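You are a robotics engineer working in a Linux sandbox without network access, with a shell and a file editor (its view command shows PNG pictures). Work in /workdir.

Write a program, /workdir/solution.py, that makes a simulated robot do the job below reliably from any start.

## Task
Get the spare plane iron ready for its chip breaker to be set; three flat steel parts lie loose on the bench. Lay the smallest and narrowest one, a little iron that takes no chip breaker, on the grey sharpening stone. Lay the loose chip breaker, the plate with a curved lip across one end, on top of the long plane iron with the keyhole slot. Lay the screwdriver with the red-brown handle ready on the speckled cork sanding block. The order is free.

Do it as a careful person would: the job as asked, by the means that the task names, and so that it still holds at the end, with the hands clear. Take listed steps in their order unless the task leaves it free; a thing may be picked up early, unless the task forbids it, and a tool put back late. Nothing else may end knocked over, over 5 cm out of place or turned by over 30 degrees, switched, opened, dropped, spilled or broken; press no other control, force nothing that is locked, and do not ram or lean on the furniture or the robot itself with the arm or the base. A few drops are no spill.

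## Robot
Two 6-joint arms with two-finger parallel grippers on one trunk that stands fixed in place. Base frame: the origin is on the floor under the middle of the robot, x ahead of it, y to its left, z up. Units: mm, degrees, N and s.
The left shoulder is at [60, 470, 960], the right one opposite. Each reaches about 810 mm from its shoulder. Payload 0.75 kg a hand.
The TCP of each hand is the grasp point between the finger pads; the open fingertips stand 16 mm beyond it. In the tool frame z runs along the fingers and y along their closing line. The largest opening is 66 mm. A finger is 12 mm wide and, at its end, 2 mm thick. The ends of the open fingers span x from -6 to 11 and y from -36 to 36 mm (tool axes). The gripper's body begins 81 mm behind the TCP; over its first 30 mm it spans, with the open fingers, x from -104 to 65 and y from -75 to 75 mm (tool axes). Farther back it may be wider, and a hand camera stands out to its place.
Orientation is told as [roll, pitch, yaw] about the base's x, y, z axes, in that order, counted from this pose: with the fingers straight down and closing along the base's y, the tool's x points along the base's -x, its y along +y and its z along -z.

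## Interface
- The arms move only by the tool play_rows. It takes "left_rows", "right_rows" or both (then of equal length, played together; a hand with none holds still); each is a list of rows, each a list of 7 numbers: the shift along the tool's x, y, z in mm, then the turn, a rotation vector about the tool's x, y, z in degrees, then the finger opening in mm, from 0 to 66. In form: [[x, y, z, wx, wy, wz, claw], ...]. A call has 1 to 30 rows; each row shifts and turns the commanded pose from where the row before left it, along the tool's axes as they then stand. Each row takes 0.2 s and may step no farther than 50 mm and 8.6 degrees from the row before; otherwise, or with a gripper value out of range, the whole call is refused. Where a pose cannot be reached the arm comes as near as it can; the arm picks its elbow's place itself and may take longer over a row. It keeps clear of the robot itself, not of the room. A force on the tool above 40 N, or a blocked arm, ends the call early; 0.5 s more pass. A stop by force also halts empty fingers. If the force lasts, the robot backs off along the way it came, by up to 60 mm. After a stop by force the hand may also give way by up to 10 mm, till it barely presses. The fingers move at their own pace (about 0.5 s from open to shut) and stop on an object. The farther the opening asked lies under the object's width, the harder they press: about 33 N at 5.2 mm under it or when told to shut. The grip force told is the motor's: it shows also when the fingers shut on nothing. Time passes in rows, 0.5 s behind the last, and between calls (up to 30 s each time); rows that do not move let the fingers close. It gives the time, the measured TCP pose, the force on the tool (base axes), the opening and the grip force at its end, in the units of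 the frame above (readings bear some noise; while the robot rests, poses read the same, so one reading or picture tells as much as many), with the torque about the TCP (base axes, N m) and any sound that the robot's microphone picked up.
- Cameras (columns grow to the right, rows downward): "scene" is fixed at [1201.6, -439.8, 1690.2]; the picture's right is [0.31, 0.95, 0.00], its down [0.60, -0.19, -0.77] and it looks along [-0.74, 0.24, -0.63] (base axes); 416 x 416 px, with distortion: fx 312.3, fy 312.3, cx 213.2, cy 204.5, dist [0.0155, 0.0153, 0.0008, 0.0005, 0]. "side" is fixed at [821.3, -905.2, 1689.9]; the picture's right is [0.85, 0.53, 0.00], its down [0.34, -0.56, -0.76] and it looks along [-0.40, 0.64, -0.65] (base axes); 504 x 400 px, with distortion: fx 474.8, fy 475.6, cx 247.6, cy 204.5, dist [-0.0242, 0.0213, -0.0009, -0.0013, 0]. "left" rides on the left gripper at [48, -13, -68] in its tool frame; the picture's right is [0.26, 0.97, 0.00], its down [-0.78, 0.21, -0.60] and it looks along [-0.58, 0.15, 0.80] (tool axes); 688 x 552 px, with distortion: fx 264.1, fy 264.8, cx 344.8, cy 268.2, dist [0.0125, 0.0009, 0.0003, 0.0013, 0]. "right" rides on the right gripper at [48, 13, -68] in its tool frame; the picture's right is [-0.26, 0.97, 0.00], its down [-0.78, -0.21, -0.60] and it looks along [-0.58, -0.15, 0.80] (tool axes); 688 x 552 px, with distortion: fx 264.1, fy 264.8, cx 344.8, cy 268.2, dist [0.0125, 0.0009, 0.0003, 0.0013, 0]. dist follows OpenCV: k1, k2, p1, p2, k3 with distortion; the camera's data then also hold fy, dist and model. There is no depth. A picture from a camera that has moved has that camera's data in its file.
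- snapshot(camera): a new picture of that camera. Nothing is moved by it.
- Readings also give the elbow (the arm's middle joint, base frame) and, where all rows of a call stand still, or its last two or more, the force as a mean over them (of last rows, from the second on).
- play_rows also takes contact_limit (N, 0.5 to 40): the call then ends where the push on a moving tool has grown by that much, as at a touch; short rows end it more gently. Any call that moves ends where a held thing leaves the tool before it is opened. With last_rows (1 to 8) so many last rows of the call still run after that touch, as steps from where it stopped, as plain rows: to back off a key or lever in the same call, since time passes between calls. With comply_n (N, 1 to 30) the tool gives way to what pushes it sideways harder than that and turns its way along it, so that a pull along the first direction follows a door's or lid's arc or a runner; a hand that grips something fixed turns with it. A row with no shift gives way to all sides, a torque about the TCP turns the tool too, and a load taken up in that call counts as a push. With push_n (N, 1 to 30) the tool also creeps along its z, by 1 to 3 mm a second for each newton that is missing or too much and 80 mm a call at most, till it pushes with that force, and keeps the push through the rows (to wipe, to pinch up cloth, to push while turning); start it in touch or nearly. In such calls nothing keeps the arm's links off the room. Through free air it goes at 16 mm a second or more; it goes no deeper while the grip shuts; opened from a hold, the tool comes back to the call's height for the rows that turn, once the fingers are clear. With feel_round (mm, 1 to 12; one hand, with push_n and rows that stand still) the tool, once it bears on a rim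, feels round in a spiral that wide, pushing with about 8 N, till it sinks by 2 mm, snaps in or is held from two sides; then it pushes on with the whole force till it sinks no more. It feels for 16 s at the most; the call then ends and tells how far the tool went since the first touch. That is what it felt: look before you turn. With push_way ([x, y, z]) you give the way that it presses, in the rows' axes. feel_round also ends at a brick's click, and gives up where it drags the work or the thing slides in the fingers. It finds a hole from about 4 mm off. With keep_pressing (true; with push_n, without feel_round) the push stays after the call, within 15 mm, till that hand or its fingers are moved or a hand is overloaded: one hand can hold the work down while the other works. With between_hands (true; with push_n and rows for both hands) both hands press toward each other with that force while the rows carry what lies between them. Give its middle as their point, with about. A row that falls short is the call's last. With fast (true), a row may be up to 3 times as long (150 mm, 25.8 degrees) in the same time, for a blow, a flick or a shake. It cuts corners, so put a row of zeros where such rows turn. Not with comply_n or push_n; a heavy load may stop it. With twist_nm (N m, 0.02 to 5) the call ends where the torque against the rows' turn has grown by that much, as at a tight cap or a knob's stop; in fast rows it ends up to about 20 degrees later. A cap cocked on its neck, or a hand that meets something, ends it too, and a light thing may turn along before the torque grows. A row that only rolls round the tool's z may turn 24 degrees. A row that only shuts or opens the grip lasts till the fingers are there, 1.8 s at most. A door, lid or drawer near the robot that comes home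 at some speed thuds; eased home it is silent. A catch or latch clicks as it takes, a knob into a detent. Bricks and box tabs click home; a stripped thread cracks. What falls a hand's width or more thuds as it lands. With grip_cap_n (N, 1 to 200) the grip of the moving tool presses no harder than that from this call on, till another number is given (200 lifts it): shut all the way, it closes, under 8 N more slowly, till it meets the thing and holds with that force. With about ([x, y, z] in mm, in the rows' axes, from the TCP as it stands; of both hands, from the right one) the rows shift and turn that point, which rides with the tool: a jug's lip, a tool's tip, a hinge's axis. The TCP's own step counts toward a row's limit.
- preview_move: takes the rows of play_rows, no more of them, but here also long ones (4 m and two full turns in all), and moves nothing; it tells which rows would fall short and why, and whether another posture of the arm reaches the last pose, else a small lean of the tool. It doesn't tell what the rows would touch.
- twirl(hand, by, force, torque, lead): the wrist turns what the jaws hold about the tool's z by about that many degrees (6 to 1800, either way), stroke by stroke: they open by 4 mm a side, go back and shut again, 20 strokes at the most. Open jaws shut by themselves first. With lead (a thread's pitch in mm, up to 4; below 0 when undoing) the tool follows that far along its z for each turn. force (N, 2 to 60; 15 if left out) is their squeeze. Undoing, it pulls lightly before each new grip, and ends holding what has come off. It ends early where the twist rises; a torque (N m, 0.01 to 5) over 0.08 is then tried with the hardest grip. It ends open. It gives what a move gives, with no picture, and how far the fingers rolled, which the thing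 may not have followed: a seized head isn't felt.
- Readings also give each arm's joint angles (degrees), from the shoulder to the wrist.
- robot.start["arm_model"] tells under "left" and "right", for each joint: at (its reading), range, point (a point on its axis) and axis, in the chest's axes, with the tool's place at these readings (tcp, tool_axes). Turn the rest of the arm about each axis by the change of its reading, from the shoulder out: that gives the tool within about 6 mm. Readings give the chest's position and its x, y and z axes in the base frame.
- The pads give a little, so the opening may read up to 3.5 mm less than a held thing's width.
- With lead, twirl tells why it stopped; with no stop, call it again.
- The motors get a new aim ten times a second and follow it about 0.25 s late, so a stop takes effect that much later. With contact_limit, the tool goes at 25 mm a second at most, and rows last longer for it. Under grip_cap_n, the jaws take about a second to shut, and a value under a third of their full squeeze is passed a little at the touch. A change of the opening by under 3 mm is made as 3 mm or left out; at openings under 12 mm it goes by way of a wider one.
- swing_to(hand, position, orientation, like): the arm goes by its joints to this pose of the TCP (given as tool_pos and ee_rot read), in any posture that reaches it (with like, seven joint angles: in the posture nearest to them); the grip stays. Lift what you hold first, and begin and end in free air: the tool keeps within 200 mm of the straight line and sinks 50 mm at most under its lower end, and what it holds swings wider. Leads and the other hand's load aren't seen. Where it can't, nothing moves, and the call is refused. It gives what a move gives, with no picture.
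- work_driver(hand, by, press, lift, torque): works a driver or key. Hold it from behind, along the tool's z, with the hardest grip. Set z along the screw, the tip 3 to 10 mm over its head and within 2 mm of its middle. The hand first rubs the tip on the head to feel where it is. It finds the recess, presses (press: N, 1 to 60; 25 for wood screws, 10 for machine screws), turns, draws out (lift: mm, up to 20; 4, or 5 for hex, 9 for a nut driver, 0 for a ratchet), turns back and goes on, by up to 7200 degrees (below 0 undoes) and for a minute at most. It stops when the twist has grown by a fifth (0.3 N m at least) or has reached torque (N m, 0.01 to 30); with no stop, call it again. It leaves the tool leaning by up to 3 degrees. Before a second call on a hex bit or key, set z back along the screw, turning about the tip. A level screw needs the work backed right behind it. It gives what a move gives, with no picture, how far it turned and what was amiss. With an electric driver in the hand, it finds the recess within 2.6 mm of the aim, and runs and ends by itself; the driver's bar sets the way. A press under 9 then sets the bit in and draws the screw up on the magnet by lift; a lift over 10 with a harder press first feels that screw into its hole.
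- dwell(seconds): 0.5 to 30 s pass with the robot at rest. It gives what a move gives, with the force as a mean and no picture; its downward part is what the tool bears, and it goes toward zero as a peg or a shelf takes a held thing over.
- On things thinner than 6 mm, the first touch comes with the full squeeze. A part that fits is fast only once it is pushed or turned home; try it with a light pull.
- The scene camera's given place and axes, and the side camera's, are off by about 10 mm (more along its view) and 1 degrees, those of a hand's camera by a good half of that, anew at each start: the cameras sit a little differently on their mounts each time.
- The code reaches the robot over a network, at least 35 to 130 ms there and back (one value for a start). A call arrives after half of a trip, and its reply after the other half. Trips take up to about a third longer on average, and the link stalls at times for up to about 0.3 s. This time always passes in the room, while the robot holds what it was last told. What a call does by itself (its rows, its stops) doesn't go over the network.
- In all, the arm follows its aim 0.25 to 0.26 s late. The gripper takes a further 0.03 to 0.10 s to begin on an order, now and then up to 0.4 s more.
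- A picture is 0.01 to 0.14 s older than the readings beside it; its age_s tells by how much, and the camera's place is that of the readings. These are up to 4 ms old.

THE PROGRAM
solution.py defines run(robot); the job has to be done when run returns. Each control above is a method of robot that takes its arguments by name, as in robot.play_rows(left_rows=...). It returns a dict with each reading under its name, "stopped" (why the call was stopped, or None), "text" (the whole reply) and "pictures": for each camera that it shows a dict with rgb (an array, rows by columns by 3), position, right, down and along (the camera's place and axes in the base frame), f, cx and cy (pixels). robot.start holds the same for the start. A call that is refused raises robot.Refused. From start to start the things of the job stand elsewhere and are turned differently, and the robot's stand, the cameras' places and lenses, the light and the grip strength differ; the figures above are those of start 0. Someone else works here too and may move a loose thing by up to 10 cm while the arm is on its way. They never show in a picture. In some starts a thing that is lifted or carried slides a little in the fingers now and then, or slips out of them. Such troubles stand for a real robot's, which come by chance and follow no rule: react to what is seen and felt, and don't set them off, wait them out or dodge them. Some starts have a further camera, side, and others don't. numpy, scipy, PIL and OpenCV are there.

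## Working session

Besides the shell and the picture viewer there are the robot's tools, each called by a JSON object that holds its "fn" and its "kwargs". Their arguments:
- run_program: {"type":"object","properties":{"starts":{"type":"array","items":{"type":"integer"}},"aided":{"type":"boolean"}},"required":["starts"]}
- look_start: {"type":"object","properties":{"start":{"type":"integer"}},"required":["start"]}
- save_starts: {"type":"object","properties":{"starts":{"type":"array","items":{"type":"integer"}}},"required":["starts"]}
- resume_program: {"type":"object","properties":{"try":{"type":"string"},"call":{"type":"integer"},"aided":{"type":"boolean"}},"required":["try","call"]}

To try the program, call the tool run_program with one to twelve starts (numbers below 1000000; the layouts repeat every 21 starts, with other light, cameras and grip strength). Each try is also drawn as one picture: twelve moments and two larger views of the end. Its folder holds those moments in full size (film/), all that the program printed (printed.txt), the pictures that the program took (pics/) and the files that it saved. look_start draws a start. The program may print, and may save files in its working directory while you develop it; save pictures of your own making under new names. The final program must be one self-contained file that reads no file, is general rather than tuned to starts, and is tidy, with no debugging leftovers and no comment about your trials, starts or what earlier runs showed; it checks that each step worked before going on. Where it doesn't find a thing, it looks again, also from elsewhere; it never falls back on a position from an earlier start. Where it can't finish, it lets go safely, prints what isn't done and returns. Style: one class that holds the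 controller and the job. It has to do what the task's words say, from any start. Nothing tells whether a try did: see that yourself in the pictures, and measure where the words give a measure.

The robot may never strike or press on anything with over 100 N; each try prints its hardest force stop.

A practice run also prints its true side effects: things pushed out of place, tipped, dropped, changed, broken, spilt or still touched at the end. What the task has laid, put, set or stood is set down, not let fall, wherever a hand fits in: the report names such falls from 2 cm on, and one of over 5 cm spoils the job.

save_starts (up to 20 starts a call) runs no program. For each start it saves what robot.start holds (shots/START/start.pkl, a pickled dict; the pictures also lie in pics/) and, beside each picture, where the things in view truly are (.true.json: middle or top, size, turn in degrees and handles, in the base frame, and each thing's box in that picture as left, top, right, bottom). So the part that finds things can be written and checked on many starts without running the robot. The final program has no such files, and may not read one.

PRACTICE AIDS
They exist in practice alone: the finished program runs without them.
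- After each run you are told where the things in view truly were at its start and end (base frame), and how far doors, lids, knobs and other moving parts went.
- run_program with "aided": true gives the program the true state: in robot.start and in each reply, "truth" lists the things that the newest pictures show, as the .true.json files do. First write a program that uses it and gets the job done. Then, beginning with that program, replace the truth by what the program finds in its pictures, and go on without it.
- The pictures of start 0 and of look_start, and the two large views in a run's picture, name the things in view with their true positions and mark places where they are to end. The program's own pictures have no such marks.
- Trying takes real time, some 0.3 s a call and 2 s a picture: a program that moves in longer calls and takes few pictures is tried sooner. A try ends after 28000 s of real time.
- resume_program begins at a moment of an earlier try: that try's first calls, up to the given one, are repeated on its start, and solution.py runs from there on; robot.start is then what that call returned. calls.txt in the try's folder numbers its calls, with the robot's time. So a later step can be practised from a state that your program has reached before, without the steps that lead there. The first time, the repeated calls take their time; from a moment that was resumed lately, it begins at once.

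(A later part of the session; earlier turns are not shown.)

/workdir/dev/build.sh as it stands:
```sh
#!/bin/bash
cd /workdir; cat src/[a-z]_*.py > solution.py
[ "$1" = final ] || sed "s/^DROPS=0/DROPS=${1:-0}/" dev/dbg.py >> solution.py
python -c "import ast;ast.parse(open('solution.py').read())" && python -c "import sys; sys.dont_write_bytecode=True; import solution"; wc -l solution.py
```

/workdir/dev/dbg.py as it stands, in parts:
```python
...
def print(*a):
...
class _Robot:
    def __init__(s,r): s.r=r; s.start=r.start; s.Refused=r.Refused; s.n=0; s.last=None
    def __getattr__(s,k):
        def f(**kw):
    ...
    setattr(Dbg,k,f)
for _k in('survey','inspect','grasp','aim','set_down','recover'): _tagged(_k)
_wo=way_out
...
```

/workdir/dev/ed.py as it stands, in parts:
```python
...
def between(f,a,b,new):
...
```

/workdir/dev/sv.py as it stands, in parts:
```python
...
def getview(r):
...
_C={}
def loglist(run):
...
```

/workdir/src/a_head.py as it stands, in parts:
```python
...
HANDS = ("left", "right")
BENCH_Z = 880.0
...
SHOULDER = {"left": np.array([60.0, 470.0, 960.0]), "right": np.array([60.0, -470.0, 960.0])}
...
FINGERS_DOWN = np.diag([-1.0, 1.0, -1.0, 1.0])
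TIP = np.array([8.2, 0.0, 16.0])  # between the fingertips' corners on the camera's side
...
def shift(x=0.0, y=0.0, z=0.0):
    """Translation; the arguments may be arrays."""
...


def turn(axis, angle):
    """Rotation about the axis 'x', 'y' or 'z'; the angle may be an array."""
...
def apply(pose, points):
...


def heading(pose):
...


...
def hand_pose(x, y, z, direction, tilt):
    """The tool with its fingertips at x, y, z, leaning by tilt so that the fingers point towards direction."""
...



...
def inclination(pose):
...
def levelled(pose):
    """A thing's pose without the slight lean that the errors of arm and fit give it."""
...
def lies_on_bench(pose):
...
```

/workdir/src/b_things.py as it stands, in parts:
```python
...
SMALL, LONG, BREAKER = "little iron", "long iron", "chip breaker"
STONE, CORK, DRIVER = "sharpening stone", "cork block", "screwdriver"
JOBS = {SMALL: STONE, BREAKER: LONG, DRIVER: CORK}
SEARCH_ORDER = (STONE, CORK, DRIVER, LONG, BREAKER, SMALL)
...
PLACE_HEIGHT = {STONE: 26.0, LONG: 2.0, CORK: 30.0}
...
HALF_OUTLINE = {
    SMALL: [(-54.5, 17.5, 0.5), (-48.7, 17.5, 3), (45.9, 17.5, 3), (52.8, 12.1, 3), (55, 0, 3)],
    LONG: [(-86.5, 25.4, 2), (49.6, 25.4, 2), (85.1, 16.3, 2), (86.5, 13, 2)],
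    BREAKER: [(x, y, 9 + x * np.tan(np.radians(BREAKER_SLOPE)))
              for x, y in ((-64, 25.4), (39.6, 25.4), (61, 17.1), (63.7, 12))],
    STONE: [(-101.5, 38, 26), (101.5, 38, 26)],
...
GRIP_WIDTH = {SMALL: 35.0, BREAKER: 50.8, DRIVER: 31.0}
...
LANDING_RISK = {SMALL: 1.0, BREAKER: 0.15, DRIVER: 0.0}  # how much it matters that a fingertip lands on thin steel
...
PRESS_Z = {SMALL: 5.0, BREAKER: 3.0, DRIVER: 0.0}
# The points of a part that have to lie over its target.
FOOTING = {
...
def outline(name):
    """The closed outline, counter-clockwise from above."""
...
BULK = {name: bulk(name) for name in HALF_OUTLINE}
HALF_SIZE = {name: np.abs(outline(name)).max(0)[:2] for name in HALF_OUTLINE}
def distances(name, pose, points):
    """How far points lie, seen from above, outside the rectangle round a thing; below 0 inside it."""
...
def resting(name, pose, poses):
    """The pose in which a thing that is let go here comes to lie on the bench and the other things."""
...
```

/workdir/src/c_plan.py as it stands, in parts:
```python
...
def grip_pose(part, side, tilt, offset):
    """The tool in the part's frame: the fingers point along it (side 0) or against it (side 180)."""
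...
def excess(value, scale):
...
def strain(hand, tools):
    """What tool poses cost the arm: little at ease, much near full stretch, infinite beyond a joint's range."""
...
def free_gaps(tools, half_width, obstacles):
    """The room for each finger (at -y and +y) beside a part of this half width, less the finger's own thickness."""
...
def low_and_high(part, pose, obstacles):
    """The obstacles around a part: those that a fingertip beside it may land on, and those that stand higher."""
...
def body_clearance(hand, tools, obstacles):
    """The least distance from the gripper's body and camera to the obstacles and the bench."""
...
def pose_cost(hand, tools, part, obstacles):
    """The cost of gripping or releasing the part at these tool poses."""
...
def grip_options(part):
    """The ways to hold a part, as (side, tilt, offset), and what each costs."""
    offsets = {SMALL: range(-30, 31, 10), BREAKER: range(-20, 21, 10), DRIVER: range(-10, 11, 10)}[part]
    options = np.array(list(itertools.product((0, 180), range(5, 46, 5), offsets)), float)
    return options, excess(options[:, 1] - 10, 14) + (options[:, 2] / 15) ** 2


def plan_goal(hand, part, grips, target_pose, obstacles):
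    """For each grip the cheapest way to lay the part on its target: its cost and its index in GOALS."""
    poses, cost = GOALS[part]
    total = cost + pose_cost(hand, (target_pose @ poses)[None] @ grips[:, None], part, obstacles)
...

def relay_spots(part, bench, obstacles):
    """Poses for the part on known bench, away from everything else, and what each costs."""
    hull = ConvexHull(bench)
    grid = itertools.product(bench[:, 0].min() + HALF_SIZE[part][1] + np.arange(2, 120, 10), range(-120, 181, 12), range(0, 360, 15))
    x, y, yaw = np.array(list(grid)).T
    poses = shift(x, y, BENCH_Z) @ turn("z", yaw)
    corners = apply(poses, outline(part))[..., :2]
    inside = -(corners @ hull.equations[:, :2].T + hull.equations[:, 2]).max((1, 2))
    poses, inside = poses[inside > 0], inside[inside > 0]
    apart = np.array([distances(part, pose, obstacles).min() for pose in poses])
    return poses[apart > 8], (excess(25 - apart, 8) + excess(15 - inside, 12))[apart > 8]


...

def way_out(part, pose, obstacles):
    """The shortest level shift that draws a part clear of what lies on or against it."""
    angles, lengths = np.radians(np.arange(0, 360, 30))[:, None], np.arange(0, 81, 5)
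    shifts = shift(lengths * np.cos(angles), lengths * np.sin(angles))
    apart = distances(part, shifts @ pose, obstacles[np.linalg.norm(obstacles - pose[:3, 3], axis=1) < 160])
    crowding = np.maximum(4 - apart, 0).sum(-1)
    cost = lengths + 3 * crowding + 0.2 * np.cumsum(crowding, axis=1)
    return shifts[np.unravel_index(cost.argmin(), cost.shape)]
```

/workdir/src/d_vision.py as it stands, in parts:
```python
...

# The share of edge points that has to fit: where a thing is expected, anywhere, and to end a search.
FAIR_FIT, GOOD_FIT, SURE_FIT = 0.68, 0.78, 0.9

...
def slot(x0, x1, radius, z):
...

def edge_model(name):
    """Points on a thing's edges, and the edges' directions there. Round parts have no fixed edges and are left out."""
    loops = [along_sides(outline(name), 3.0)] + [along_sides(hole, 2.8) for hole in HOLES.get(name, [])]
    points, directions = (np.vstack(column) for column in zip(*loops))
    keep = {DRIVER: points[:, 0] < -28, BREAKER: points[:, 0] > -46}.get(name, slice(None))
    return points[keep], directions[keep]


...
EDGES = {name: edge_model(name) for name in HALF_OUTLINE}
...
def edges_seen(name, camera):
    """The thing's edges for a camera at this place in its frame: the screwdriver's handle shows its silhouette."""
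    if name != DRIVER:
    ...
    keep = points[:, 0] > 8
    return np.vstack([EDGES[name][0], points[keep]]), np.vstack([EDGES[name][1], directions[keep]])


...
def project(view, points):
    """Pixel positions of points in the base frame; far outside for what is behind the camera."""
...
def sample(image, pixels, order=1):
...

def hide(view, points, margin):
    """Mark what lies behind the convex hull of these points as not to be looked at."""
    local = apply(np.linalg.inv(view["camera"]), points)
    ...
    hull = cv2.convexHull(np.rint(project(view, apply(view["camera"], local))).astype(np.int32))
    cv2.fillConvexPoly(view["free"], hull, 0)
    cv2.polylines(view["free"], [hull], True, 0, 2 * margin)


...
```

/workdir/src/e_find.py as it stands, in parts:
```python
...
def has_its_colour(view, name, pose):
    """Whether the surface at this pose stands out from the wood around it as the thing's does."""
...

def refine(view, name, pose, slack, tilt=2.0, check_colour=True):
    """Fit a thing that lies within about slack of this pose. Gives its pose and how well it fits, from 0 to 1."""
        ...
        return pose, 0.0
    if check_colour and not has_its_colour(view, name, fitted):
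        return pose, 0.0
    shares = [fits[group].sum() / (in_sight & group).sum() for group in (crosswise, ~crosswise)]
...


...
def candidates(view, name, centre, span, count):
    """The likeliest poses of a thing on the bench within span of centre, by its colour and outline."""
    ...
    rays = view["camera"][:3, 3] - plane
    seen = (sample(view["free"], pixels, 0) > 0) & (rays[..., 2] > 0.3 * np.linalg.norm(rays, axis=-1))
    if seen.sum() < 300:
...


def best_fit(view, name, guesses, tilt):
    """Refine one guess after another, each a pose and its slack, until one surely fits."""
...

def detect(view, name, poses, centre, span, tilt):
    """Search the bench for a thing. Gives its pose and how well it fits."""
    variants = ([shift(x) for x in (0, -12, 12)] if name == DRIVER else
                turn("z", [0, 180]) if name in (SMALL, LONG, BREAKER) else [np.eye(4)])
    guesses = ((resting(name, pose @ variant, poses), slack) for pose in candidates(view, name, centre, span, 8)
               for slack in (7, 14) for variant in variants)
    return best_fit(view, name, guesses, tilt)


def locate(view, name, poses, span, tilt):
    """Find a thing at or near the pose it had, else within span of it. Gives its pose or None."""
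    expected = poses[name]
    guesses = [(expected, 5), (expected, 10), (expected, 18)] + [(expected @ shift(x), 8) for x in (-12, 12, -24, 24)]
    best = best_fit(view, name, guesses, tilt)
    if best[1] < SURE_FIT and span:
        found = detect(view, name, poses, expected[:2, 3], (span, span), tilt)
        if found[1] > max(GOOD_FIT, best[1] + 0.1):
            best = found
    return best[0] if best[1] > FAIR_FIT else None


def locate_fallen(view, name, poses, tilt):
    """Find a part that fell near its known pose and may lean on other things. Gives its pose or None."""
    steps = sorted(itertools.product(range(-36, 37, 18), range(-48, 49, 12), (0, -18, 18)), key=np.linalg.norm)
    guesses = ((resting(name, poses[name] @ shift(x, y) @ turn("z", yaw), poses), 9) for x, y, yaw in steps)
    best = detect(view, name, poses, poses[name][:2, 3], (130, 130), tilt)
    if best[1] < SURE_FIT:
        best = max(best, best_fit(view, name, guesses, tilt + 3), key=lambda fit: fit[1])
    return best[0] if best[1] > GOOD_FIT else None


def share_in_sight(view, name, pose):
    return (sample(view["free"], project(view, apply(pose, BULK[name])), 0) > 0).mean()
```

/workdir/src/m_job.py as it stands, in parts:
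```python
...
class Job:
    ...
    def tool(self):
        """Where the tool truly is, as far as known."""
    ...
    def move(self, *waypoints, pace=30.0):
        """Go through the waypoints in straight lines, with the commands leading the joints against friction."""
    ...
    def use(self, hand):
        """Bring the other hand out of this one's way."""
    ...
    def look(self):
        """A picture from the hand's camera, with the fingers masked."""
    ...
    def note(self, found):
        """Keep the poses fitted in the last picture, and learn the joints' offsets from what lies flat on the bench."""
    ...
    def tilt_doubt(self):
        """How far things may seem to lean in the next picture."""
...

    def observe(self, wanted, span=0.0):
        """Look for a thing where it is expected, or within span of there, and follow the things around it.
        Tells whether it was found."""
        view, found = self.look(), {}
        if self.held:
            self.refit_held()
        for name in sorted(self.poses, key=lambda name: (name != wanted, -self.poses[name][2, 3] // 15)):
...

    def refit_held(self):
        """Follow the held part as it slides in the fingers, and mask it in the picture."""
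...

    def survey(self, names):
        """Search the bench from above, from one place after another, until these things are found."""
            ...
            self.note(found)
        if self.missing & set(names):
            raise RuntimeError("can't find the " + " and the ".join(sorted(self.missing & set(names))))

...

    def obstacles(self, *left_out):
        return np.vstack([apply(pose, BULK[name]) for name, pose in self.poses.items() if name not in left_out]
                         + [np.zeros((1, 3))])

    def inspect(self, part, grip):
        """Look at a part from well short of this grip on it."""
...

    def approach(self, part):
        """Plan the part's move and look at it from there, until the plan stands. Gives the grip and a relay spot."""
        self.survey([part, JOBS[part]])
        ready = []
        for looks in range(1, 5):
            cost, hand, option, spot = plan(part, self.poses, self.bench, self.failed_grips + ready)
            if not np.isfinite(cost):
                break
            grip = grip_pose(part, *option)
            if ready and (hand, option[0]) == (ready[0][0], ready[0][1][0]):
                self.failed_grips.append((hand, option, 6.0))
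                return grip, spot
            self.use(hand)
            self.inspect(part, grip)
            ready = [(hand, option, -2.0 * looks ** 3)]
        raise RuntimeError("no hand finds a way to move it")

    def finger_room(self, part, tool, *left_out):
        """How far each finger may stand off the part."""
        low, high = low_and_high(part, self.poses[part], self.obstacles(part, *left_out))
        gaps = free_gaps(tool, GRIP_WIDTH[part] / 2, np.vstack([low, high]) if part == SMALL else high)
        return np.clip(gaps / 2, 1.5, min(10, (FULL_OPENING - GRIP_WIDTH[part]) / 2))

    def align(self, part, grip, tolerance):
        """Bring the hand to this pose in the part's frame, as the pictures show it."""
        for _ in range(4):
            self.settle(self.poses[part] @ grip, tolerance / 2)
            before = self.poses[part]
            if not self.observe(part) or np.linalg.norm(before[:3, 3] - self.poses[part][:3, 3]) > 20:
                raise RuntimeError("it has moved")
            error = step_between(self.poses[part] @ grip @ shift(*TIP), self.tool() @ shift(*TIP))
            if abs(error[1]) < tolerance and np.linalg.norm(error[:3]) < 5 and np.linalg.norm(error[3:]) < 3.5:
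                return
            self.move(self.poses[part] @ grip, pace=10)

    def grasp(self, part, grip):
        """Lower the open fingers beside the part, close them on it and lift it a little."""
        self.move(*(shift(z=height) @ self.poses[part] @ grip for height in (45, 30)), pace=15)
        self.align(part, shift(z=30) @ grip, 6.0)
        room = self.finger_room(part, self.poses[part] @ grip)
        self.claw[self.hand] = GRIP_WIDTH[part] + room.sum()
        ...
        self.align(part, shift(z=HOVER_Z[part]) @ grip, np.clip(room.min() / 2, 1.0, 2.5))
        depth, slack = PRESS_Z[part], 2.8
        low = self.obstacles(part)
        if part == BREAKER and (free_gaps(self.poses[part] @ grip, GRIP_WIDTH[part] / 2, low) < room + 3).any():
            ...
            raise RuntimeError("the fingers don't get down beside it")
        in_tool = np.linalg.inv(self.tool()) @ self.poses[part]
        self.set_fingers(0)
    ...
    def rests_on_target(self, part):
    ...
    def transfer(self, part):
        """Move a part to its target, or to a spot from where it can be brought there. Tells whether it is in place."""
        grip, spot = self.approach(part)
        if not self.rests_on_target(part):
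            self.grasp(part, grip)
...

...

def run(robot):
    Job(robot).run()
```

```bash
cd /workdir; python - <<'E'
import sys; sys.path.insert(0,'dev'); from ed import *
# ---- finding
sub(F,'rays[..., 2] > 0.3 * np.linalg','rays[..., 2] > 0.4 * np.linalg')
between(F,'def detect(','def share_in_sight','''def detect(view, name, poses, centre, span, tilt):
    """Search the bench for a thing. Gives its pose and how well it fits."""
    variants = ([shift(x) for x in (0, -12, 12)] if name == DRIVER else
                turn("z", [0, 180]) if name in (SMALL, LONG, BREAKER) else [np.eye(4)])
    guesses = ((resting(name, pose @ variant, poses), slack) for pose in candidates(view, name, centre, span, 8)
               for slack in (7, 14) for variant in variants)
    if name == SMALL and STONE in poses:  # it hardly stands out from the stone
        on_stone = itertools.product(range(-42, 43, 14), (0, -13, 13), variants)
        guesses = itertools.chain(guesses, ((poses[STONE] @ shift(x, y, PLACE_HEIGHT[STONE]) @ variant, 9)
                                            for x, y, variant in on_stone))
    return best_fit(view, name, guesses, tilt)


def locate(view, name, poses, span, tilt):
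    """Find a thing at or near the pose it had, else within span of it. Gives its pose or None."""
    expected = poses[name]
    guesses = [(expected, 5), (expected, 10), (expected, 18)]
    guesses += [(expected @ shift(x, y), 8) for x, y in ((-12, 0), (12, 0), (0, -12), (0, 12), (-24, 0), (24, 0))]
    best = best_fit(view, name, guesses, tilt)
    if best[1] < GOOD_FIT and span:
        propped = ((expected @ shift(z=abs(pitch) / 2) @ turn("y", pitch), slack)
                   for pitch in (9, -9, 18, -18) for slack in (6, 14) if name not in (STONE, CORK))
        for pose, quality in (best_fit(view, name, propped, tilt),
                              detect(view, name, poses, expected[:2, 3], (span, span), tilt)):
            if quality > max(GOOD_FIT, best[1] + 0.1):
                best = pose, quality
    return best[0] if best[1] > (FAIR_FIT if lies_on_bench(expected) else FAINT_FIT) else None


def locate_fallen(view, name, poses, tilt):
    """Find a part that fell near its known pose and may lean on other things. Gives its pose or None."""
    steps = sorted(itertools.product(range(-36, 37, 18), range(-48, 49, 12), (0, -18, 18)), key=np.linalg.norm)
    guesses = ((resting(name, poses[name] @ shift(x, y) @ turn("z", yaw), poses), 9) for x, y, yaw in steps)
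    best = detect(view, name, poses, poses[name][:2, 3], (130, 130), tilt)
    if best[1] < SURE_FIT:
        best = max(best, best_fit(view, name, guesses, tilt + 3), key=lambda fit: fit[1])
    return best[0] if best[1] > GOOD_FIT else None


def mask(view, name, pose, whole):
    """Keep a thing that was found from lending its edges to others."""
    if whole:
        hide(view, apply(pose, outline(name) * [0.95, 0.9, 1]), 1)
    if name == STONE:
        hide(view, apply(pose, BULK[name][:len(EDGES[name][0]) // 2]), 2, filled=False)


''')
sub(F,'BULK[name][:len(EDGES[name][0]) // 2]','EDGES[name][0]')
sub(V,'def hide(view, points, margin):\n    """Mark what lies behind the convex hull of these points as not to be looked at."""','def hide(view, points, margin, filled=True):\n    """Mark the convex hull of these points in the picture, or just its rim, as not to be looked at."""')
sub(V,'    cv2.fillConvexPoly(view["free"], hull, 0)\n','    if filled:\n        cv2.fillConvexPoly(view["free"], hull, 0)\n')
sub(V,'# The share of edge points that has to fit: where a thing is expected, anywhere, and to end a search.\nFAIR_FIT, GOOD_FIT, SURE_FIT = 0.68, 0.78, 0.9','# The share of edge points that has to fit: where a thing is expected on another or on the bench, anywhere else,\n# and to end a search.\nFAINT_FIT, FAIR_FIT, GOOD_FIT, SURE_FIT = 0.62, 0.68, 0.78, 0.9')
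between(M,'    def observe(','    def refit_held','''    def identify(self, spans):
        """Fit these things in the last picture, each within its span of where it was, a missing one anywhere."""
        view, found, tilt = self.view, {}, self.tilt_doubt()
        for name in sorted(SEARCH_ORDER, key=lambda name: (name not in self.poses, name == LONG and name in self.poses)):
            poses, pose = {**self.poses, **found}, None
            if name not in spans:
                continue
            if name in self.fallen:
                pose = locate_fallen(view, name, poses, tilt)
            elif name in self.poses:
                pose = locate(view, name, poses, spans[name], tilt)
            if pose is None and name in self.missing:
                pose, quality = detect(view, name, poses, (540, 0.28 * SHOULDER[self.hand][1]), (260, 430), tilt)
                pose = pose if quality > GOOD_FIT else None
            if pose is not None:
                found[name] = pose
                mask(view, name, pose, name in JOBS or name not in self.poses)
        self.note(found)
        return set(found)

    def observe(self, wanted, span=0.0):
        """Look for a thing where it is expected, or within span of there, and follow the things around it.
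        Tells whether it was found."""
        view, spans = self.look(), {}
        if self.held:
            self.refit_held()
        for name in set(self.poses) - self.missing - {self.held and self.held[0]}:
            in_sight = share_in_sight(view, name, self.poses[name])
            if in_sight > 0.25 and np.linalg.norm(self.poses[name][:2, 3] - view["tool"][:2, 3]) < 200:
                spans[name] = 120 * (in_sight > 0.6)
        return wanted in self.identify({**spans, wanted: span})

''')
between(M,'            view, found = self.look(), {}\n            for name in sorted(SEARCH_ORDER, key=lambda name: name not in self.fallen)','        if self.missing & set(names):\n            raise','''            self.look()
            self.identify(dict.fromkeys(SEARCH_ORDER, 120))
''')
# ---- descent
between(M,'        depth, slack = PRESS_Z[part], 2.8\n','        in_tool = np.linalg.inv(self.tool()) @ self.poses[part]','''        beside = free_gaps(self.poses[part] @ grip, GRIP_WIDTH[part] / 2, self.obstacles(part))
        if part == BREAKER and (beside < room + 3).any():
            self.descend(part, shift(z=3.5) @ grip, 0.0, room.max())
        else:
            self.descend(part, grip, PRESS_Z[part], room.max())
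''')
sub(M,'    def grasp(self','''    def descend(self, part, grip, depth, room):
        """Lower the fingers to this grip, telling them to go deeper until they are there or stand on the bench."""
        height = np.inf
        for _ in range(4):
            self.move(self.poses[part] @ shift(z=-depth) @ grip, pace=4)
            if not self.observe(part):
                raise RuntimeError("it has moved")
            error = apply(np.linalg.inv(self.poses[part]) @ self.tool(), TIP) - apply(grip, TIP)
            if abs(error[1]) > room + 2 or abs(error[0]) > 20:
                raise RuntimeError("the fingers are not beside it")
            if error[2] < (DOWN_Z[part] if error[2] < height - 0.7 else DOWN_Z[part] + 1.5):
                return
            height, depth = error[2], depth + 3
        raise RuntimeError("the fingers don't get down beside it")

    def grasp(self''')
sub(T,'# The points of a part that have','DOWN_Z = {SMALL: 2.8, BREAKER: 3.6, DRIVER: 3.0}  # how far over it they may end\n# Where the shut fingertips hook a part to draw it along, and how far beyond that they are set.\nHOOK = {SMALL: (-8.0, 0.0, -5.0), BREAKER: (-3.0, 0.0, 0.0), DRIVER: (25.0, 0.0, 8.0)}\nHOOK_BEYOND = {SMALL: 0.0, BREAKER: 0.0, DRIVER: 26.0}\n# The points of a part that have')
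# ---- planning
between(P,'def relay_spots','def way_out','''def bench_margin(bench, points):
    """How far sets of points stay inside the known part of the bench."""
    sides = ConvexHull(bench).equations
    return -(points[..., :2] @ sides[:, :2].T + sides[:, 2]).max((-1, -2))


def relay_spots(part, bench, obstacles):
    """Poses for the part on known bench, away from everything else, and what each costs."""
    front = bench[:, 0].min() + HALF_SIZE[part][1]
    x, y, yaw = np.array(list(itertools.product(front + np.arange(2, 120, 10), range(-120, 181, 12), range(0, 360, 15)))).T
    poses = shift(x, y, BENCH_Z) @ turn("z", yaw)
    inside = bench_margin(bench, apply(poses, outline(part)))
    poses, inside = poses[inside > 0], inside[inside > 0]
    apart = np.array([distances(part, pose, obstacles).min() for pose in poses])
    return poses[apart > 8], (excess(25 - apart, 8) + excess(15 - inside, 12))[apart > 8]


def obstacle_points(poses, *left_out):
    return np.vstack([apply(pose, BULK[name]) for name, pose in poses.items() if name not in left_out]
                     + [np.zeros((1, 3))])


def pick_costs(part, pose, obstacles):
    """For each hand, what it costs to take a part that lies at this pose with each of its grips."""
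    options, option_cost = GRIPS[part]
    tools = pose @ grip_pose(part, *options.T)
    low, high = low_and_high(part, pose, obstacles)
    landing = np.minimum(excess(11 - free_gaps(tools, GRIP_WIDTH[part] / 2, low), 3), 14).sum(-1)
    return {hand: option_cost + pose_cost(hand, tools, part, high) + landing * LANDING_RISK[part] for hand in HANDS}


def plan(part, poses, bench, bias):
    """Choose how to move a part: (cost, hand, grip, spot). With a spot it is laid on the bench there, to be taken
    afresh; without, it goes straight to its target. bias lists a hand, a grip and what grips like it cost extra."""
    target, obstacles = JOBS[part], obstacle_points(poses, part)
    options, option_cost = GRIPS[part]
    grips, pick = grip_pose(part, *options.T), pick_costs(part, poses[part], obstacles)
    for hand, option, extra in bias:
        spread = [1, 12, 12] if extra > 0 else [1, 40, 60]
        pick[hand] += extra * np.exp(-(((options - option) / spread) ** 2).sum(1))
    lay = {hand: plan_goal(hand, part, grips, poses[target], obstacle_points(poses, part, target))[0] for hand in HANDS}
    plans = [((pick[hand] + lay[hand]).min(), hand, options[(pick[hand] + lay[hand]).argmin()], None) for hand in HANDS]
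    relay_cost = 3.0
    if min(plan[0] for plan in plans) > relay_cost + min(pick[hand].min() for hand in HANDS):
        spots, spot_cost = relay_spots(part, bench, obstacles)
        if len(spots):
            tools = spots[:, None] @ grips
            strains = {hand: strain(hand, tools) for hand in HANDS}
            onward = np.min([option_cost + lay[hand] + strains[hand] for hand in HANDS], axis=(0, 2))
            for hand in HANDS:
                total = pick[hand] + strains[hand] + (relay_cost + spot_cost + onward)[:, None]
                best = np.argsort(total, axis=None)[:300]
                spot, grip = np.unravel_index(best, total.shape)
                total = (pick[hand][grip] + pose_cost(hand, tools[spot, grip], part, obstacles)
                         + (relay_cost + spot_cost + onward)[spot])
                plans.append((total.min(), hand, options[grip[total.argmin()]], spots[spot[total.argmin()]]))
    return min(plans, key=lambda plan: plan[0])


def plan_drag(part, poses, bench):
    """Choose how to draw a part to where it is easier to grip: (cost, hand, tool at the start, tool at the end)."""
    pose, obstacles = poses[part], obstacle_points(poses, part)
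    flat, hook = shift(*pose[:2, 3], BENCH_Z) @ turn("z", heading(pose)), apply(pose, HOOK[part])
    plans = [(np.inf, None, None, None)]
    for angle, length in itertools.product(range(0, 360, 20), range(25, 126, 20)):
        way = apply(turn("z", angle), [1.0, 0, 0])
        stages = shift(*np.outer(way, np.linspace(0, length, 8))) @ flat
        apart = distances(part, stages, obstacles).min(1)
        if apart[-1] < 3 or apart.min() < min(apart[0], 3) - 2 or bench_margin(bench, stages[-1:, :3, 3]) < 10:
            continue
        cost = length / 40 + min(costs.min() for costs in pick_costs(part, stages[-1], obstacles).values())
        direction, tilt = np.array(list(itertools.product(range(0, 360, 15), range(10, 46, 5))), float).T
        start = hand_pose(*(hook - HOOK_BEYOND[part] * way), direction, tilt)
        end = shift(*length * way[:2], BENCH_Z + HOOK[part][2] - hook[2]) @ start
        for hand in HANDS:
            total = cost + excess(tilt - 15, 14) + sum(strain(hand, tools) + excess(
                25 - body_clearance(hand, tools, obstacles), 5) for tools in (start, end))
            total += np.abs(np.cos(np.radians(direction - angle)) + 1)
            plans.append((total.min(), hand, start[total.argmin()], end[total.argmin()]))
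    return min(plans, key=lambda plan: plan[0])


''')
sub(P,'''excess(options[:, 1] - 10, 14) + (options[:, 2] / 15) ** 2

''','''excess(options[:, 1] - 10, 14) + (options[:, 2] / 15) ** 2


GRIPS = {part: grip_options(part) for part in JOBS}

''')
between(M,'    def obstacles(','    def inspect','''    def obstacles(self, *left_out):
        return obstacle_points(self.poses, *left_out)

''')
between(M,'    def approach(','    def finger_room','''    def approach(self, part):
        """Plan the part's move and look at it from there, until the plan stands. Gives the grip and a relay spot."""
        ready = []
        for looks in range(1, 5):
            cost, hand, option, spot = plan(part, self.poses, self.bench, self.failed_grips + ready)
            if not np.isfinite(cost):
                break
            grip = grip_pose(part, *option)
            self.failed_grips.append((hand, option, 6.0))
            if ready and (hand, option[0]) == (ready[0][0], ready[0][1][0]):
                return grip, spot
            self.use(hand)
            self.inspect(part, grip)
            self.failed_grips.pop()
            ready = [(hand, option, -2.0 * looks ** 3)]
        raise RuntimeError("no hand finds a way to move it")

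    def drag_clear(self, part):
        """Where a part is hard to grip as it lies, hook it with the shut fingertips and draw it to a better place."""
        as_it_lies = min(costs.min() for costs in pick_costs(part, self.poses[part], self.obstacles(part)).values())
        as_it_lies += 8 * len(self.failed_grips)
        if as_it_lies < 25 or self.rests_on_target(part):
            return
        cost, hand, start, end = plan_drag(part, self.poses, self.bench)
        if cost + 10 >= as_it_lies:
            return
        hook, way = np.linalg.inv(self.poses[part]) @ start, end @ np.linalg.inv(start)
        self.use(hand)
        self.inspect(part, hook)
        self.claw[hand] = 0.0
        self.move(*(shift(z=height) @ self.poses[part] @ hook for height in (45, 22)), pace=10)
        self.align(part, shift(z=22) @ hook, 2.0)
        start = self.poses[part] @ hook
        self.move(start, pace=4)
        self.move(start, way @ start, pace=5)
        self.move(shift(z=45) @ way @ start, pace=10)
        self.poses[part] = resting(part, way @ self.poses[part], self.poses)
        self.failed_grips.clear()
        self.fallen.add(part)
        self.missing.add(part)
        self.survey([part])

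''')
sub(M,'''        grip, spot = self.approach(part)
''','''        self.survey([part, JOBS[part]])
        self.drag_clear(part)
        grip, spot = self.approach(part)
''')
sub(D,"for _k in('survey',","_pd=plan_drag\ndef plan_drag(*a):\n    r=_pd(*a); print('  plan drag %.1f'%r[0],r[1],*([apply(r[2],TIP),apply(r[3],TIP),heading(r[2]@FINGERS_DOWN),inclination(r[2]@FINGERS_DOWN)] if r[1] else [])); return r\nfor _k in('survey',")
E
dev/build.sh 0; cd dev; cat > t16.py <<'E'
from sv import *
def rec(run,n): return [r for r in loglist(run) if r['n']==n][0]
for run,n,name in (('012_start30',159,DRIVER),('012_start30',128,BREAKER),('012_start22',225,SMALL),('012_start22',223,SMALL),('012_start21',407,SMALL)):
    r=rec(run,n); v=getview(r); P={**r['before'],**{k:p for k,p in r['found'].items() if k==STONE}}
    if STONE in r['found']: mask(v,STONE,P[STONE],False)
    t=time.time(); p=locate(v,name,P,130,r['tilt']); print(run,n,None if p is None else (np.r_[p[:3,3],heading(p),inclination(p)],refine(v,name,p,3,3,False)[1]),'%.1fs'%(time.time()-t))
P=rec('012_start30',131); P={**P['before'],**{k:levelled(p) for k,p in P['found'].items()}}; P0=rec('012_start30',122)['before']
bench=np.array([(464,110),(464,236),(700,280),(630,0),(470,-70),(609,-159),(511,39)],float)
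t=time.time(); r=plan_drag(BREAKER,P,bench); print(r[0],r[1],apply(r[2],TIP),apply(r[3],TIP),heading(r[2]@FINGERS_DOWN),inclination(r[2]@FINGERS_DOWN),time.time()-t)
E
python t16.py
```

```text
1369 solution.py
012_start30 159 (array([ 577.01,  391.26,  891.59, -144.02,   11.47]), np.float64(0.962962962962963)) 1.8s
012_start30 128 (array([536.37, -31.89, 879.02,  32.79,   2.1 ]), np.float64(0.9805194805194806)) 1.3s
012_start22 225 None 2.4s
012_start22 223 (array([ 538.36, -225.43,  907.72,    1.07,    0.19]), np.float64(0.78438995215311)) 1.8s
012_start21 407 (array([ 537.17, -220.13,  906.35,   -3.5 ,    0.35]), np.float64(0.8184808612440191)) 1.4s
4.845730416219986 left [591.3   89.84 884.67] [495.55 170.18 880.  ] -30.00000000000003 29.999999999999993 1.1503398418426514
```

```bash
cd /workdir; python - <<'E'
import sys; sys.path.insert(0,'dev'); from ed import *
sub(F,'def refine(','''def groove_depth(view, name, pose):
    """How much a part's middle line stands out where it should be solid, as it does on the long iron's slot."""
    x = np.array(SOLID_X[name], float)[:, None]
    points = np.stack(np.broadcast_arrays(x, [-10, 0, 10], np.interp(x, *np.array(HALF_OUTLINE[name]).T[::2])), -1)
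    pixels = project(view, apply(pose, points))
    pixels = pixels[(sample(view["free"], pixels, 0) > 0).all(1)]
    if len(pixels) < 3:
        return 0.0
    brightness, warmth = (sample(channel, pixels) @ [-0.5, 1, -0.5] for channel in view["channels"][:2])
    return np.median(np.hypot(0.7 * brightness, 1.4 * warmth))


def refine(''')
sub(V,'\n\ndef edge_model','SOLID_X = {SMALL: [*range(-44, -26, 3), *range(12, 38, 3)], BREAKER: [*range(-44, -17, 3), *range(42, 58, 3)]}\n\n\ndef edge_model')
E
cd dev; cat > t17.py <<'E'
from sv import *
import sv
R={SMALL:[],BREAKER:[]}
for f in sorted(glob.glob('/workdir/runs/01[012]_start*/log.pkl')):
    run=f.split('/')[3]
    for r in loglist(run)[::2]:
        if not set(R)&set(r['found']): continue
        v=getview(r)
        if r.get('held2'): hide(v,apply(v['tool']@r['held2'][1],BULK[r['held2'][0]]),3)
        for n in R:
            if n in r['found']: R[n].append((round(float(groove_depth(v,n,r['found'][n])),3),run,r['n']))
    sv._C.clear()
for n in R: print(n,len(R[n]),np.percentile([x[0] for x in R[n]],[50,90,97]),sorted(R[n])[-8:])
r=[r for r in loglist('012_start30') if r['n']==128][0]; print(groove_depth(getview(r),BREAKER,r['found'][BREAKER]))
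E
python t17.py
```

```text
little iron 134 [0.02 0.08 0.17] [(0.16, '012_start22', 164), (0.167, '012_start21', 212), (0.17, '012_start21', 151), (0.173, '012_start21', 322), (0.174, '012_start21', 237), (0.176, '012_start21', 407), (0.185, '012_start21', 437), (0.186, '012_start21', 417)]
chip breaker 278 [0.01 0.03 0.05] [(0.053, '011_start3', 360), (0.053, '012_start21', 165), (0.055, '011_start3', 368), (0.055, '011_start3', 372), (0.058, '011_start3', 106), (0.058, '011_start3', 430), (0.061, '011_start3', 283), (0.061, '011_start3', 333)]
0.39383914344459836
```

```bash
cd /workdir; python - <<'E'
import sys; sys.path.insert(0,'dev'); from ed import *
sub(F,'''    if check_colour and not has_its_colour(view, name, fitted):
''','''    if check_colour and not has_its_colour(view, name, fitted) or name in SOLID_X and groove_depth(view, name, fitted) > 0.12:
''')
E
dev/build.sh 0
```

```text
1382 solution.py
```

{"fn": "resume_program", "kwargs": {"try": "012_start30", "call": 160, "aided": true}}

```text
start 30: the program crashed; ended at 260 s after 0 calls; force stops 0; side effects: none; picture: runs/013_start30/film.png
truly, at the start (base frame, mm): block plane iron middle [511.0, 39.0, 881.0], turned -117.0 degrees; diamond sharpening stone middle [609.0, -159.0, 893.0], turned -87.0 degrees; spare chip breaker middle [490.0, 173.0, 888.0], turned 0.0 degrees; spare iron middle [554.0, -32.0, 881.0], turned -63.0 degrees; chip breaker screwdriver middle [487.0, 450.0, 890.0], turned 165.0 degrees; sanding block middle [650.0, 238.0, 895.0], turned 17.0 degrees; smoothing plane lever cap middle [555.0, -485.0, 939.0], turned -8.0 degrees; smoothing plane chip breaker middle [555.0, -483.0, 932.0], turned -8.0 degrees; poplar batten middle [599.0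, -586.0, 884.0], turned -7.0 degrees; smoothing plane iron middle [558.0, -459.0, 950.0], turned -8.0 degrees; smoothing plane cam lever middle [562.0, -438.0, 988.0], turned to -0.0 degrees (shut 0.0, open 95.0); smoothing plane middle [557.0, -466.0, 942.0], turned -8.0 degrees; smoothing plane depth wheel middle [560.0, -446.0, 914.0], turned to 60.0 degrees (shut -120.0, open 240.0); jack plane lever cap middle [655.0, -461.0, 939.0], turned -9.0 degrees; jack plane chip breaker middle [656.0, -458.0, 933.0], turned -9.0 degrees; jack plane iron middle [659.0, -435.0, 950.0], turned -9.0 degrees
truly, at the end (base frame, mm): block plane iron middle [603.0, -153.0, 907.0], turned 92.0 degrees; diamond sharpening stone middle [609.0, -159.0, 893.0], turned -87.0 degrees; spare chip breaker middle [598.0, 110.0, 888.0], turned -31.0 degrees; spare iron middle [554.0, -32.0, 881.0], turned -63.0 degrees; chip breaker screwdriver middle [573.0, 387.0, 899.0], turned 126.0 degrees; sanding block middle [650.0, 238.0, 895.0], turned 17.0 degrees; beeswax block middle [610.0, 450.0, 891.0], turned 70.0 degrees; smoothing plane cam lever middle [562.0, -438.0, 988.0], turned to -0.0 degrees (shut 0.0, open 95.0); smoothing plane iron middle [558.0, -459.0, 950.0], turned -8.0 degrees; smoothing plane lever cap middle [555.0, -485.0, 939.0], turned -8.0 degrees; smoothing plane chip breaker middle [555.0, -483.0, 932.0], turned -8.0 degrees; smoothing plane middle [557.0, -466.0, 942.0], turned -8.0 degrees; short jack plane lateral lever middle [857.0, 327.0, 983.0], turned to 0.0 degrees (shut -24.0, open 24.0); smoothing plane depth wheel middle [560.0, -446.0, 914.0], turned to 60.0 degrees (shut -120.0, open 240.0); short jack plane cam lever middle [856.0, 304.0,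 985.0], turned to -0.0 degrees (shut 0.0, open 95.0); short jack plane iron middle [855.0, 285.0, 946.0], turned -2.0 degrees
truly, parts that move: smoothing plane cam lever turns from 0 (shut) to 95 (open) degrees: -0 at the start, -0 to -0 on the way, -0 at the end; smoothing plane depth wheel turns from -120 (shut) to 240 (open) degrees: 60 at the start, 60 to 60 on the way, 60 at the end; jack plane cam lever turns from 0 (shut) to 95 (open) degrees: -0 at the start, -0 to -0 on the way, -0 at the end; jack plane lateral lever turns from -24 (shut) to 24 (open) degrees: 0 at the start, 0 to 0 on the way, 0 at the end; short jack plane depth wheel turns from -120 (shut) to 240 (open) degrees: 60 at the start, 60 to 60 on the way, 60 at the end; short jack plane cam lever turns from 0 (shut) to 95 (open) degrees: -0 at the start, -0 to -0 on the way, -0 at the end; jack plane depth wheel turns from -120 (shut) to 240 (open) degrees: 60 at the start, 60 to 60 on the way, 60 at the end; short jack plane lateral lever turns from -24 (shut) to 24 (open) degrees: 0 at the start, 0 to 0 on the way, 0 at the end
Traceback (most recent call last):
  File "solution.py", line 1379, in run
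    J=Dbg(_Robot(robot)); J.tag=''; J.drops={}; J.rng=np.random.default_rng(int(abs(robot.start['left_tool_pos'][0]*1000+robot.start['right_tool_pos'][1]*77)))
  File "solution.py", line 818, in __init__
    self.given_mount = {hand: np.linalg.inv(self.read_tool(hand)) @ camera_pose(robot.start["pictures"][hand])
                                                                                ~~~~~~~~~~~~~~~~~~~~~~~^^^^^^
KeyError: 'left'
```

```bash
cd /workdir; python - <<'E'
import sys; sys.path.insert(0,'dev'); from ed import *
sub(D,"s.n=0; s.last=None\n","""s.n=0; s.last=None
""")
sub(D,"def run(robot):\n","""def run(robot):
    for h in HANDS:
        if h not in robot.start['pictures']: robot.start['pictures'][h]=robot.snapshot(camera=h)['pictures'][h]
""")
E
dev/build.sh 0
```

```text
1384 solution.py
```

{"fn": "resume_program", "kwargs": {"try": "012_start30", "call": 160, "aided": true}}

```text
start 30: the program ran to its end; ended at 385 s after 78 calls; force stops 0; side effects: none; picture: runs/014_start30/film.png
truly, at the start (base frame, mm): block plane iron middle [511.0, 39.0, 881.0], turned -117.0 degrees; diamond sharpening stone middle [609.0, -159.0, 893.0], turned -87.0 degrees; spare chip breaker middle [490.0, 173.0, 888.0], turned 0.0 degrees; spare iron middle [554.0, -32.0, 881.0], turned -63.0 degrees; chip breaker screwdriver middle [487.0, 450.0, 890.0], turned 165.0 degrees; sanding block middle [650.0, 238.0, 895.0], turned 17.0 degrees; smoothing plane lever cap middle [555.0, -485.0, 939.0], turned -8.0 degrees; smoothing plane chip breaker middle [555.0, -483.0, 932.0], turned -8.0 degrees; poplar batten middle [599.0, -586.0, 884.0], turned -7.0 degrees; smoothing plane iron middle [558.0, -459.0, 950.0], turned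 -8.0 degrees; smoothing plane cam lever middle [562.0, -438.0, 988.0], turned to -0.0 degrees (shut 0.0, open 95.0); smoothing plane middle [557.0, -466.0, 942.0], turned -8.0 degrees; smoothing plane depth wheel middle [560.0, -446.0, 914.0], turned to 60.0 degrees (shut -120.0, open 240.0); jack plane lever cap middle [655.0, -461.0, 939.0], turned -9.0 degrees; jack plane chip breaker middle [656.0, -458.0, 933.0], turned -9.0 degrees; jack plane iron middle [659.0, -435.0, 950.0], turned -9.0 degrees
truly, at the end (base frame, mm): block plane iron middle [603.0, -153.0, 907.0], turned 92.0 degrees; diamond sharpening stone middle [609.0, -159.0, 893.0], turned -87.0 degrees; spare chip breaker middle [536.0, 164.0, 888.0], turned -24.0 degrees; spare iron middle [554.0, -32.0, 881.0], turned -63.0 degrees; chip breaker screwdriver middle [672.0, 246.0, 920.0], turned 97.0 degrees; sanding block middle [650.0, 238.0, 895.0], turned 17.0 degrees; smoothing plane cam lever middle [562.0, -438.0, 988.0], turned to -0.0 degrees (shut 0.0, open 95.0); smoothing plane iron middle [558.0, -459.0, 950.0], turned -8.0 degrees; smoothing plane lever cap middle [555.0, -485.0, 939.0], turned -8.0 degrees; smoothing plane chip breaker middle [555.0, -483.0, 932.0], turned -8.0 degrees; smoothing plane middle [557.0, -466.0, 942.0], turned -8.0 degrees; smoothing plane depth wheel middle [560.0, -446.0, 914.0], turned to 60.0 degrees (shut -120.0, open 240.0); jack plane cam lever middle [663.0, -415.0, 988.0], turned to -0.0 degrees (shut 0.0, open 95.0); jack plane lateral lever middle [666.0, -392.0, 986.0], turned to 0.0 degrees (shut -24.0, open 24.0); beeswax block middle [610.0, 450.0, 891.0], turned 70.0 degrees; jack plane iron middle [659.0, -435.0, 950.0], turned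 -9.0 degrees
truly, parts that move: smoothing plane cam lever turns from 0 (shut) to 95 (open) degrees: -0 at the start, -0 to -0 on the way, -0 at the end; smoothing plane depth wheel turns from -120 (shut) to 240 (open) degrees: 60 at the start, 60 to 60 on the way, 60 at the end; short jack plane lateral lever turns from -24 (shut) to 24 (open) degrees: 0 at the start, 0 to 0 on the way, 0 at the end; short jack plane cam lever turns from 0 (shut) to 95 (open) degrees: -0 at the start, -0 to -0 on the way, -0 at the end; jack plane cam lever turns from 0 (shut) to 95 (open) degrees: -0 at the start, -0 to -0 on the way, -0 at the end; jack plane lateral lever turns from -24 (shut) to 24 (open) degrees: 0 at the start, 0 to 0 on the way, 0 at the end; smoothing plane lateral lever turns from -24 (shut) to 24 (open) degrees: 0 at the start, 0 to 0 on the way, 0 at the end; spare chip breaker screw turns from 0 (shut) to 180 (open) degrees: 179.1 at the start, 115.1 to 180 on the way, 115.1 at the end
transfer failed: no hand finds a way to move it
transfer failed: no hand finds a way to move it
transfer failed: no hand finds a way to move it
transfer failed: no hand finds a way to move it
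transfer failed: no hand finds a way to move it
transfer failed: no hand finds a way to move it
transfer failed: no hand finds a way to move it
transfer failed: no hand finds a way to move it
transfer failed: no hand finds a way to move it
transfer failed: no hand finds a way to move it
transfer failed: no hand finds a way to move it
transfer failed: no hand finds a way to move it
transfer failed: no hand finds a way to move it
transfer failed: no hand finds a way to move it
transfer failed: no hand finds a way to move it
transfer failed: no hand finds a way to move it
transfer failed: no hand finds a way to move it
transfer failed: no hand finds a way to move it
transfer failed: no hand finds a way to move it
transfer failed: no hand finds a way to move it
not done: chip breaker
```

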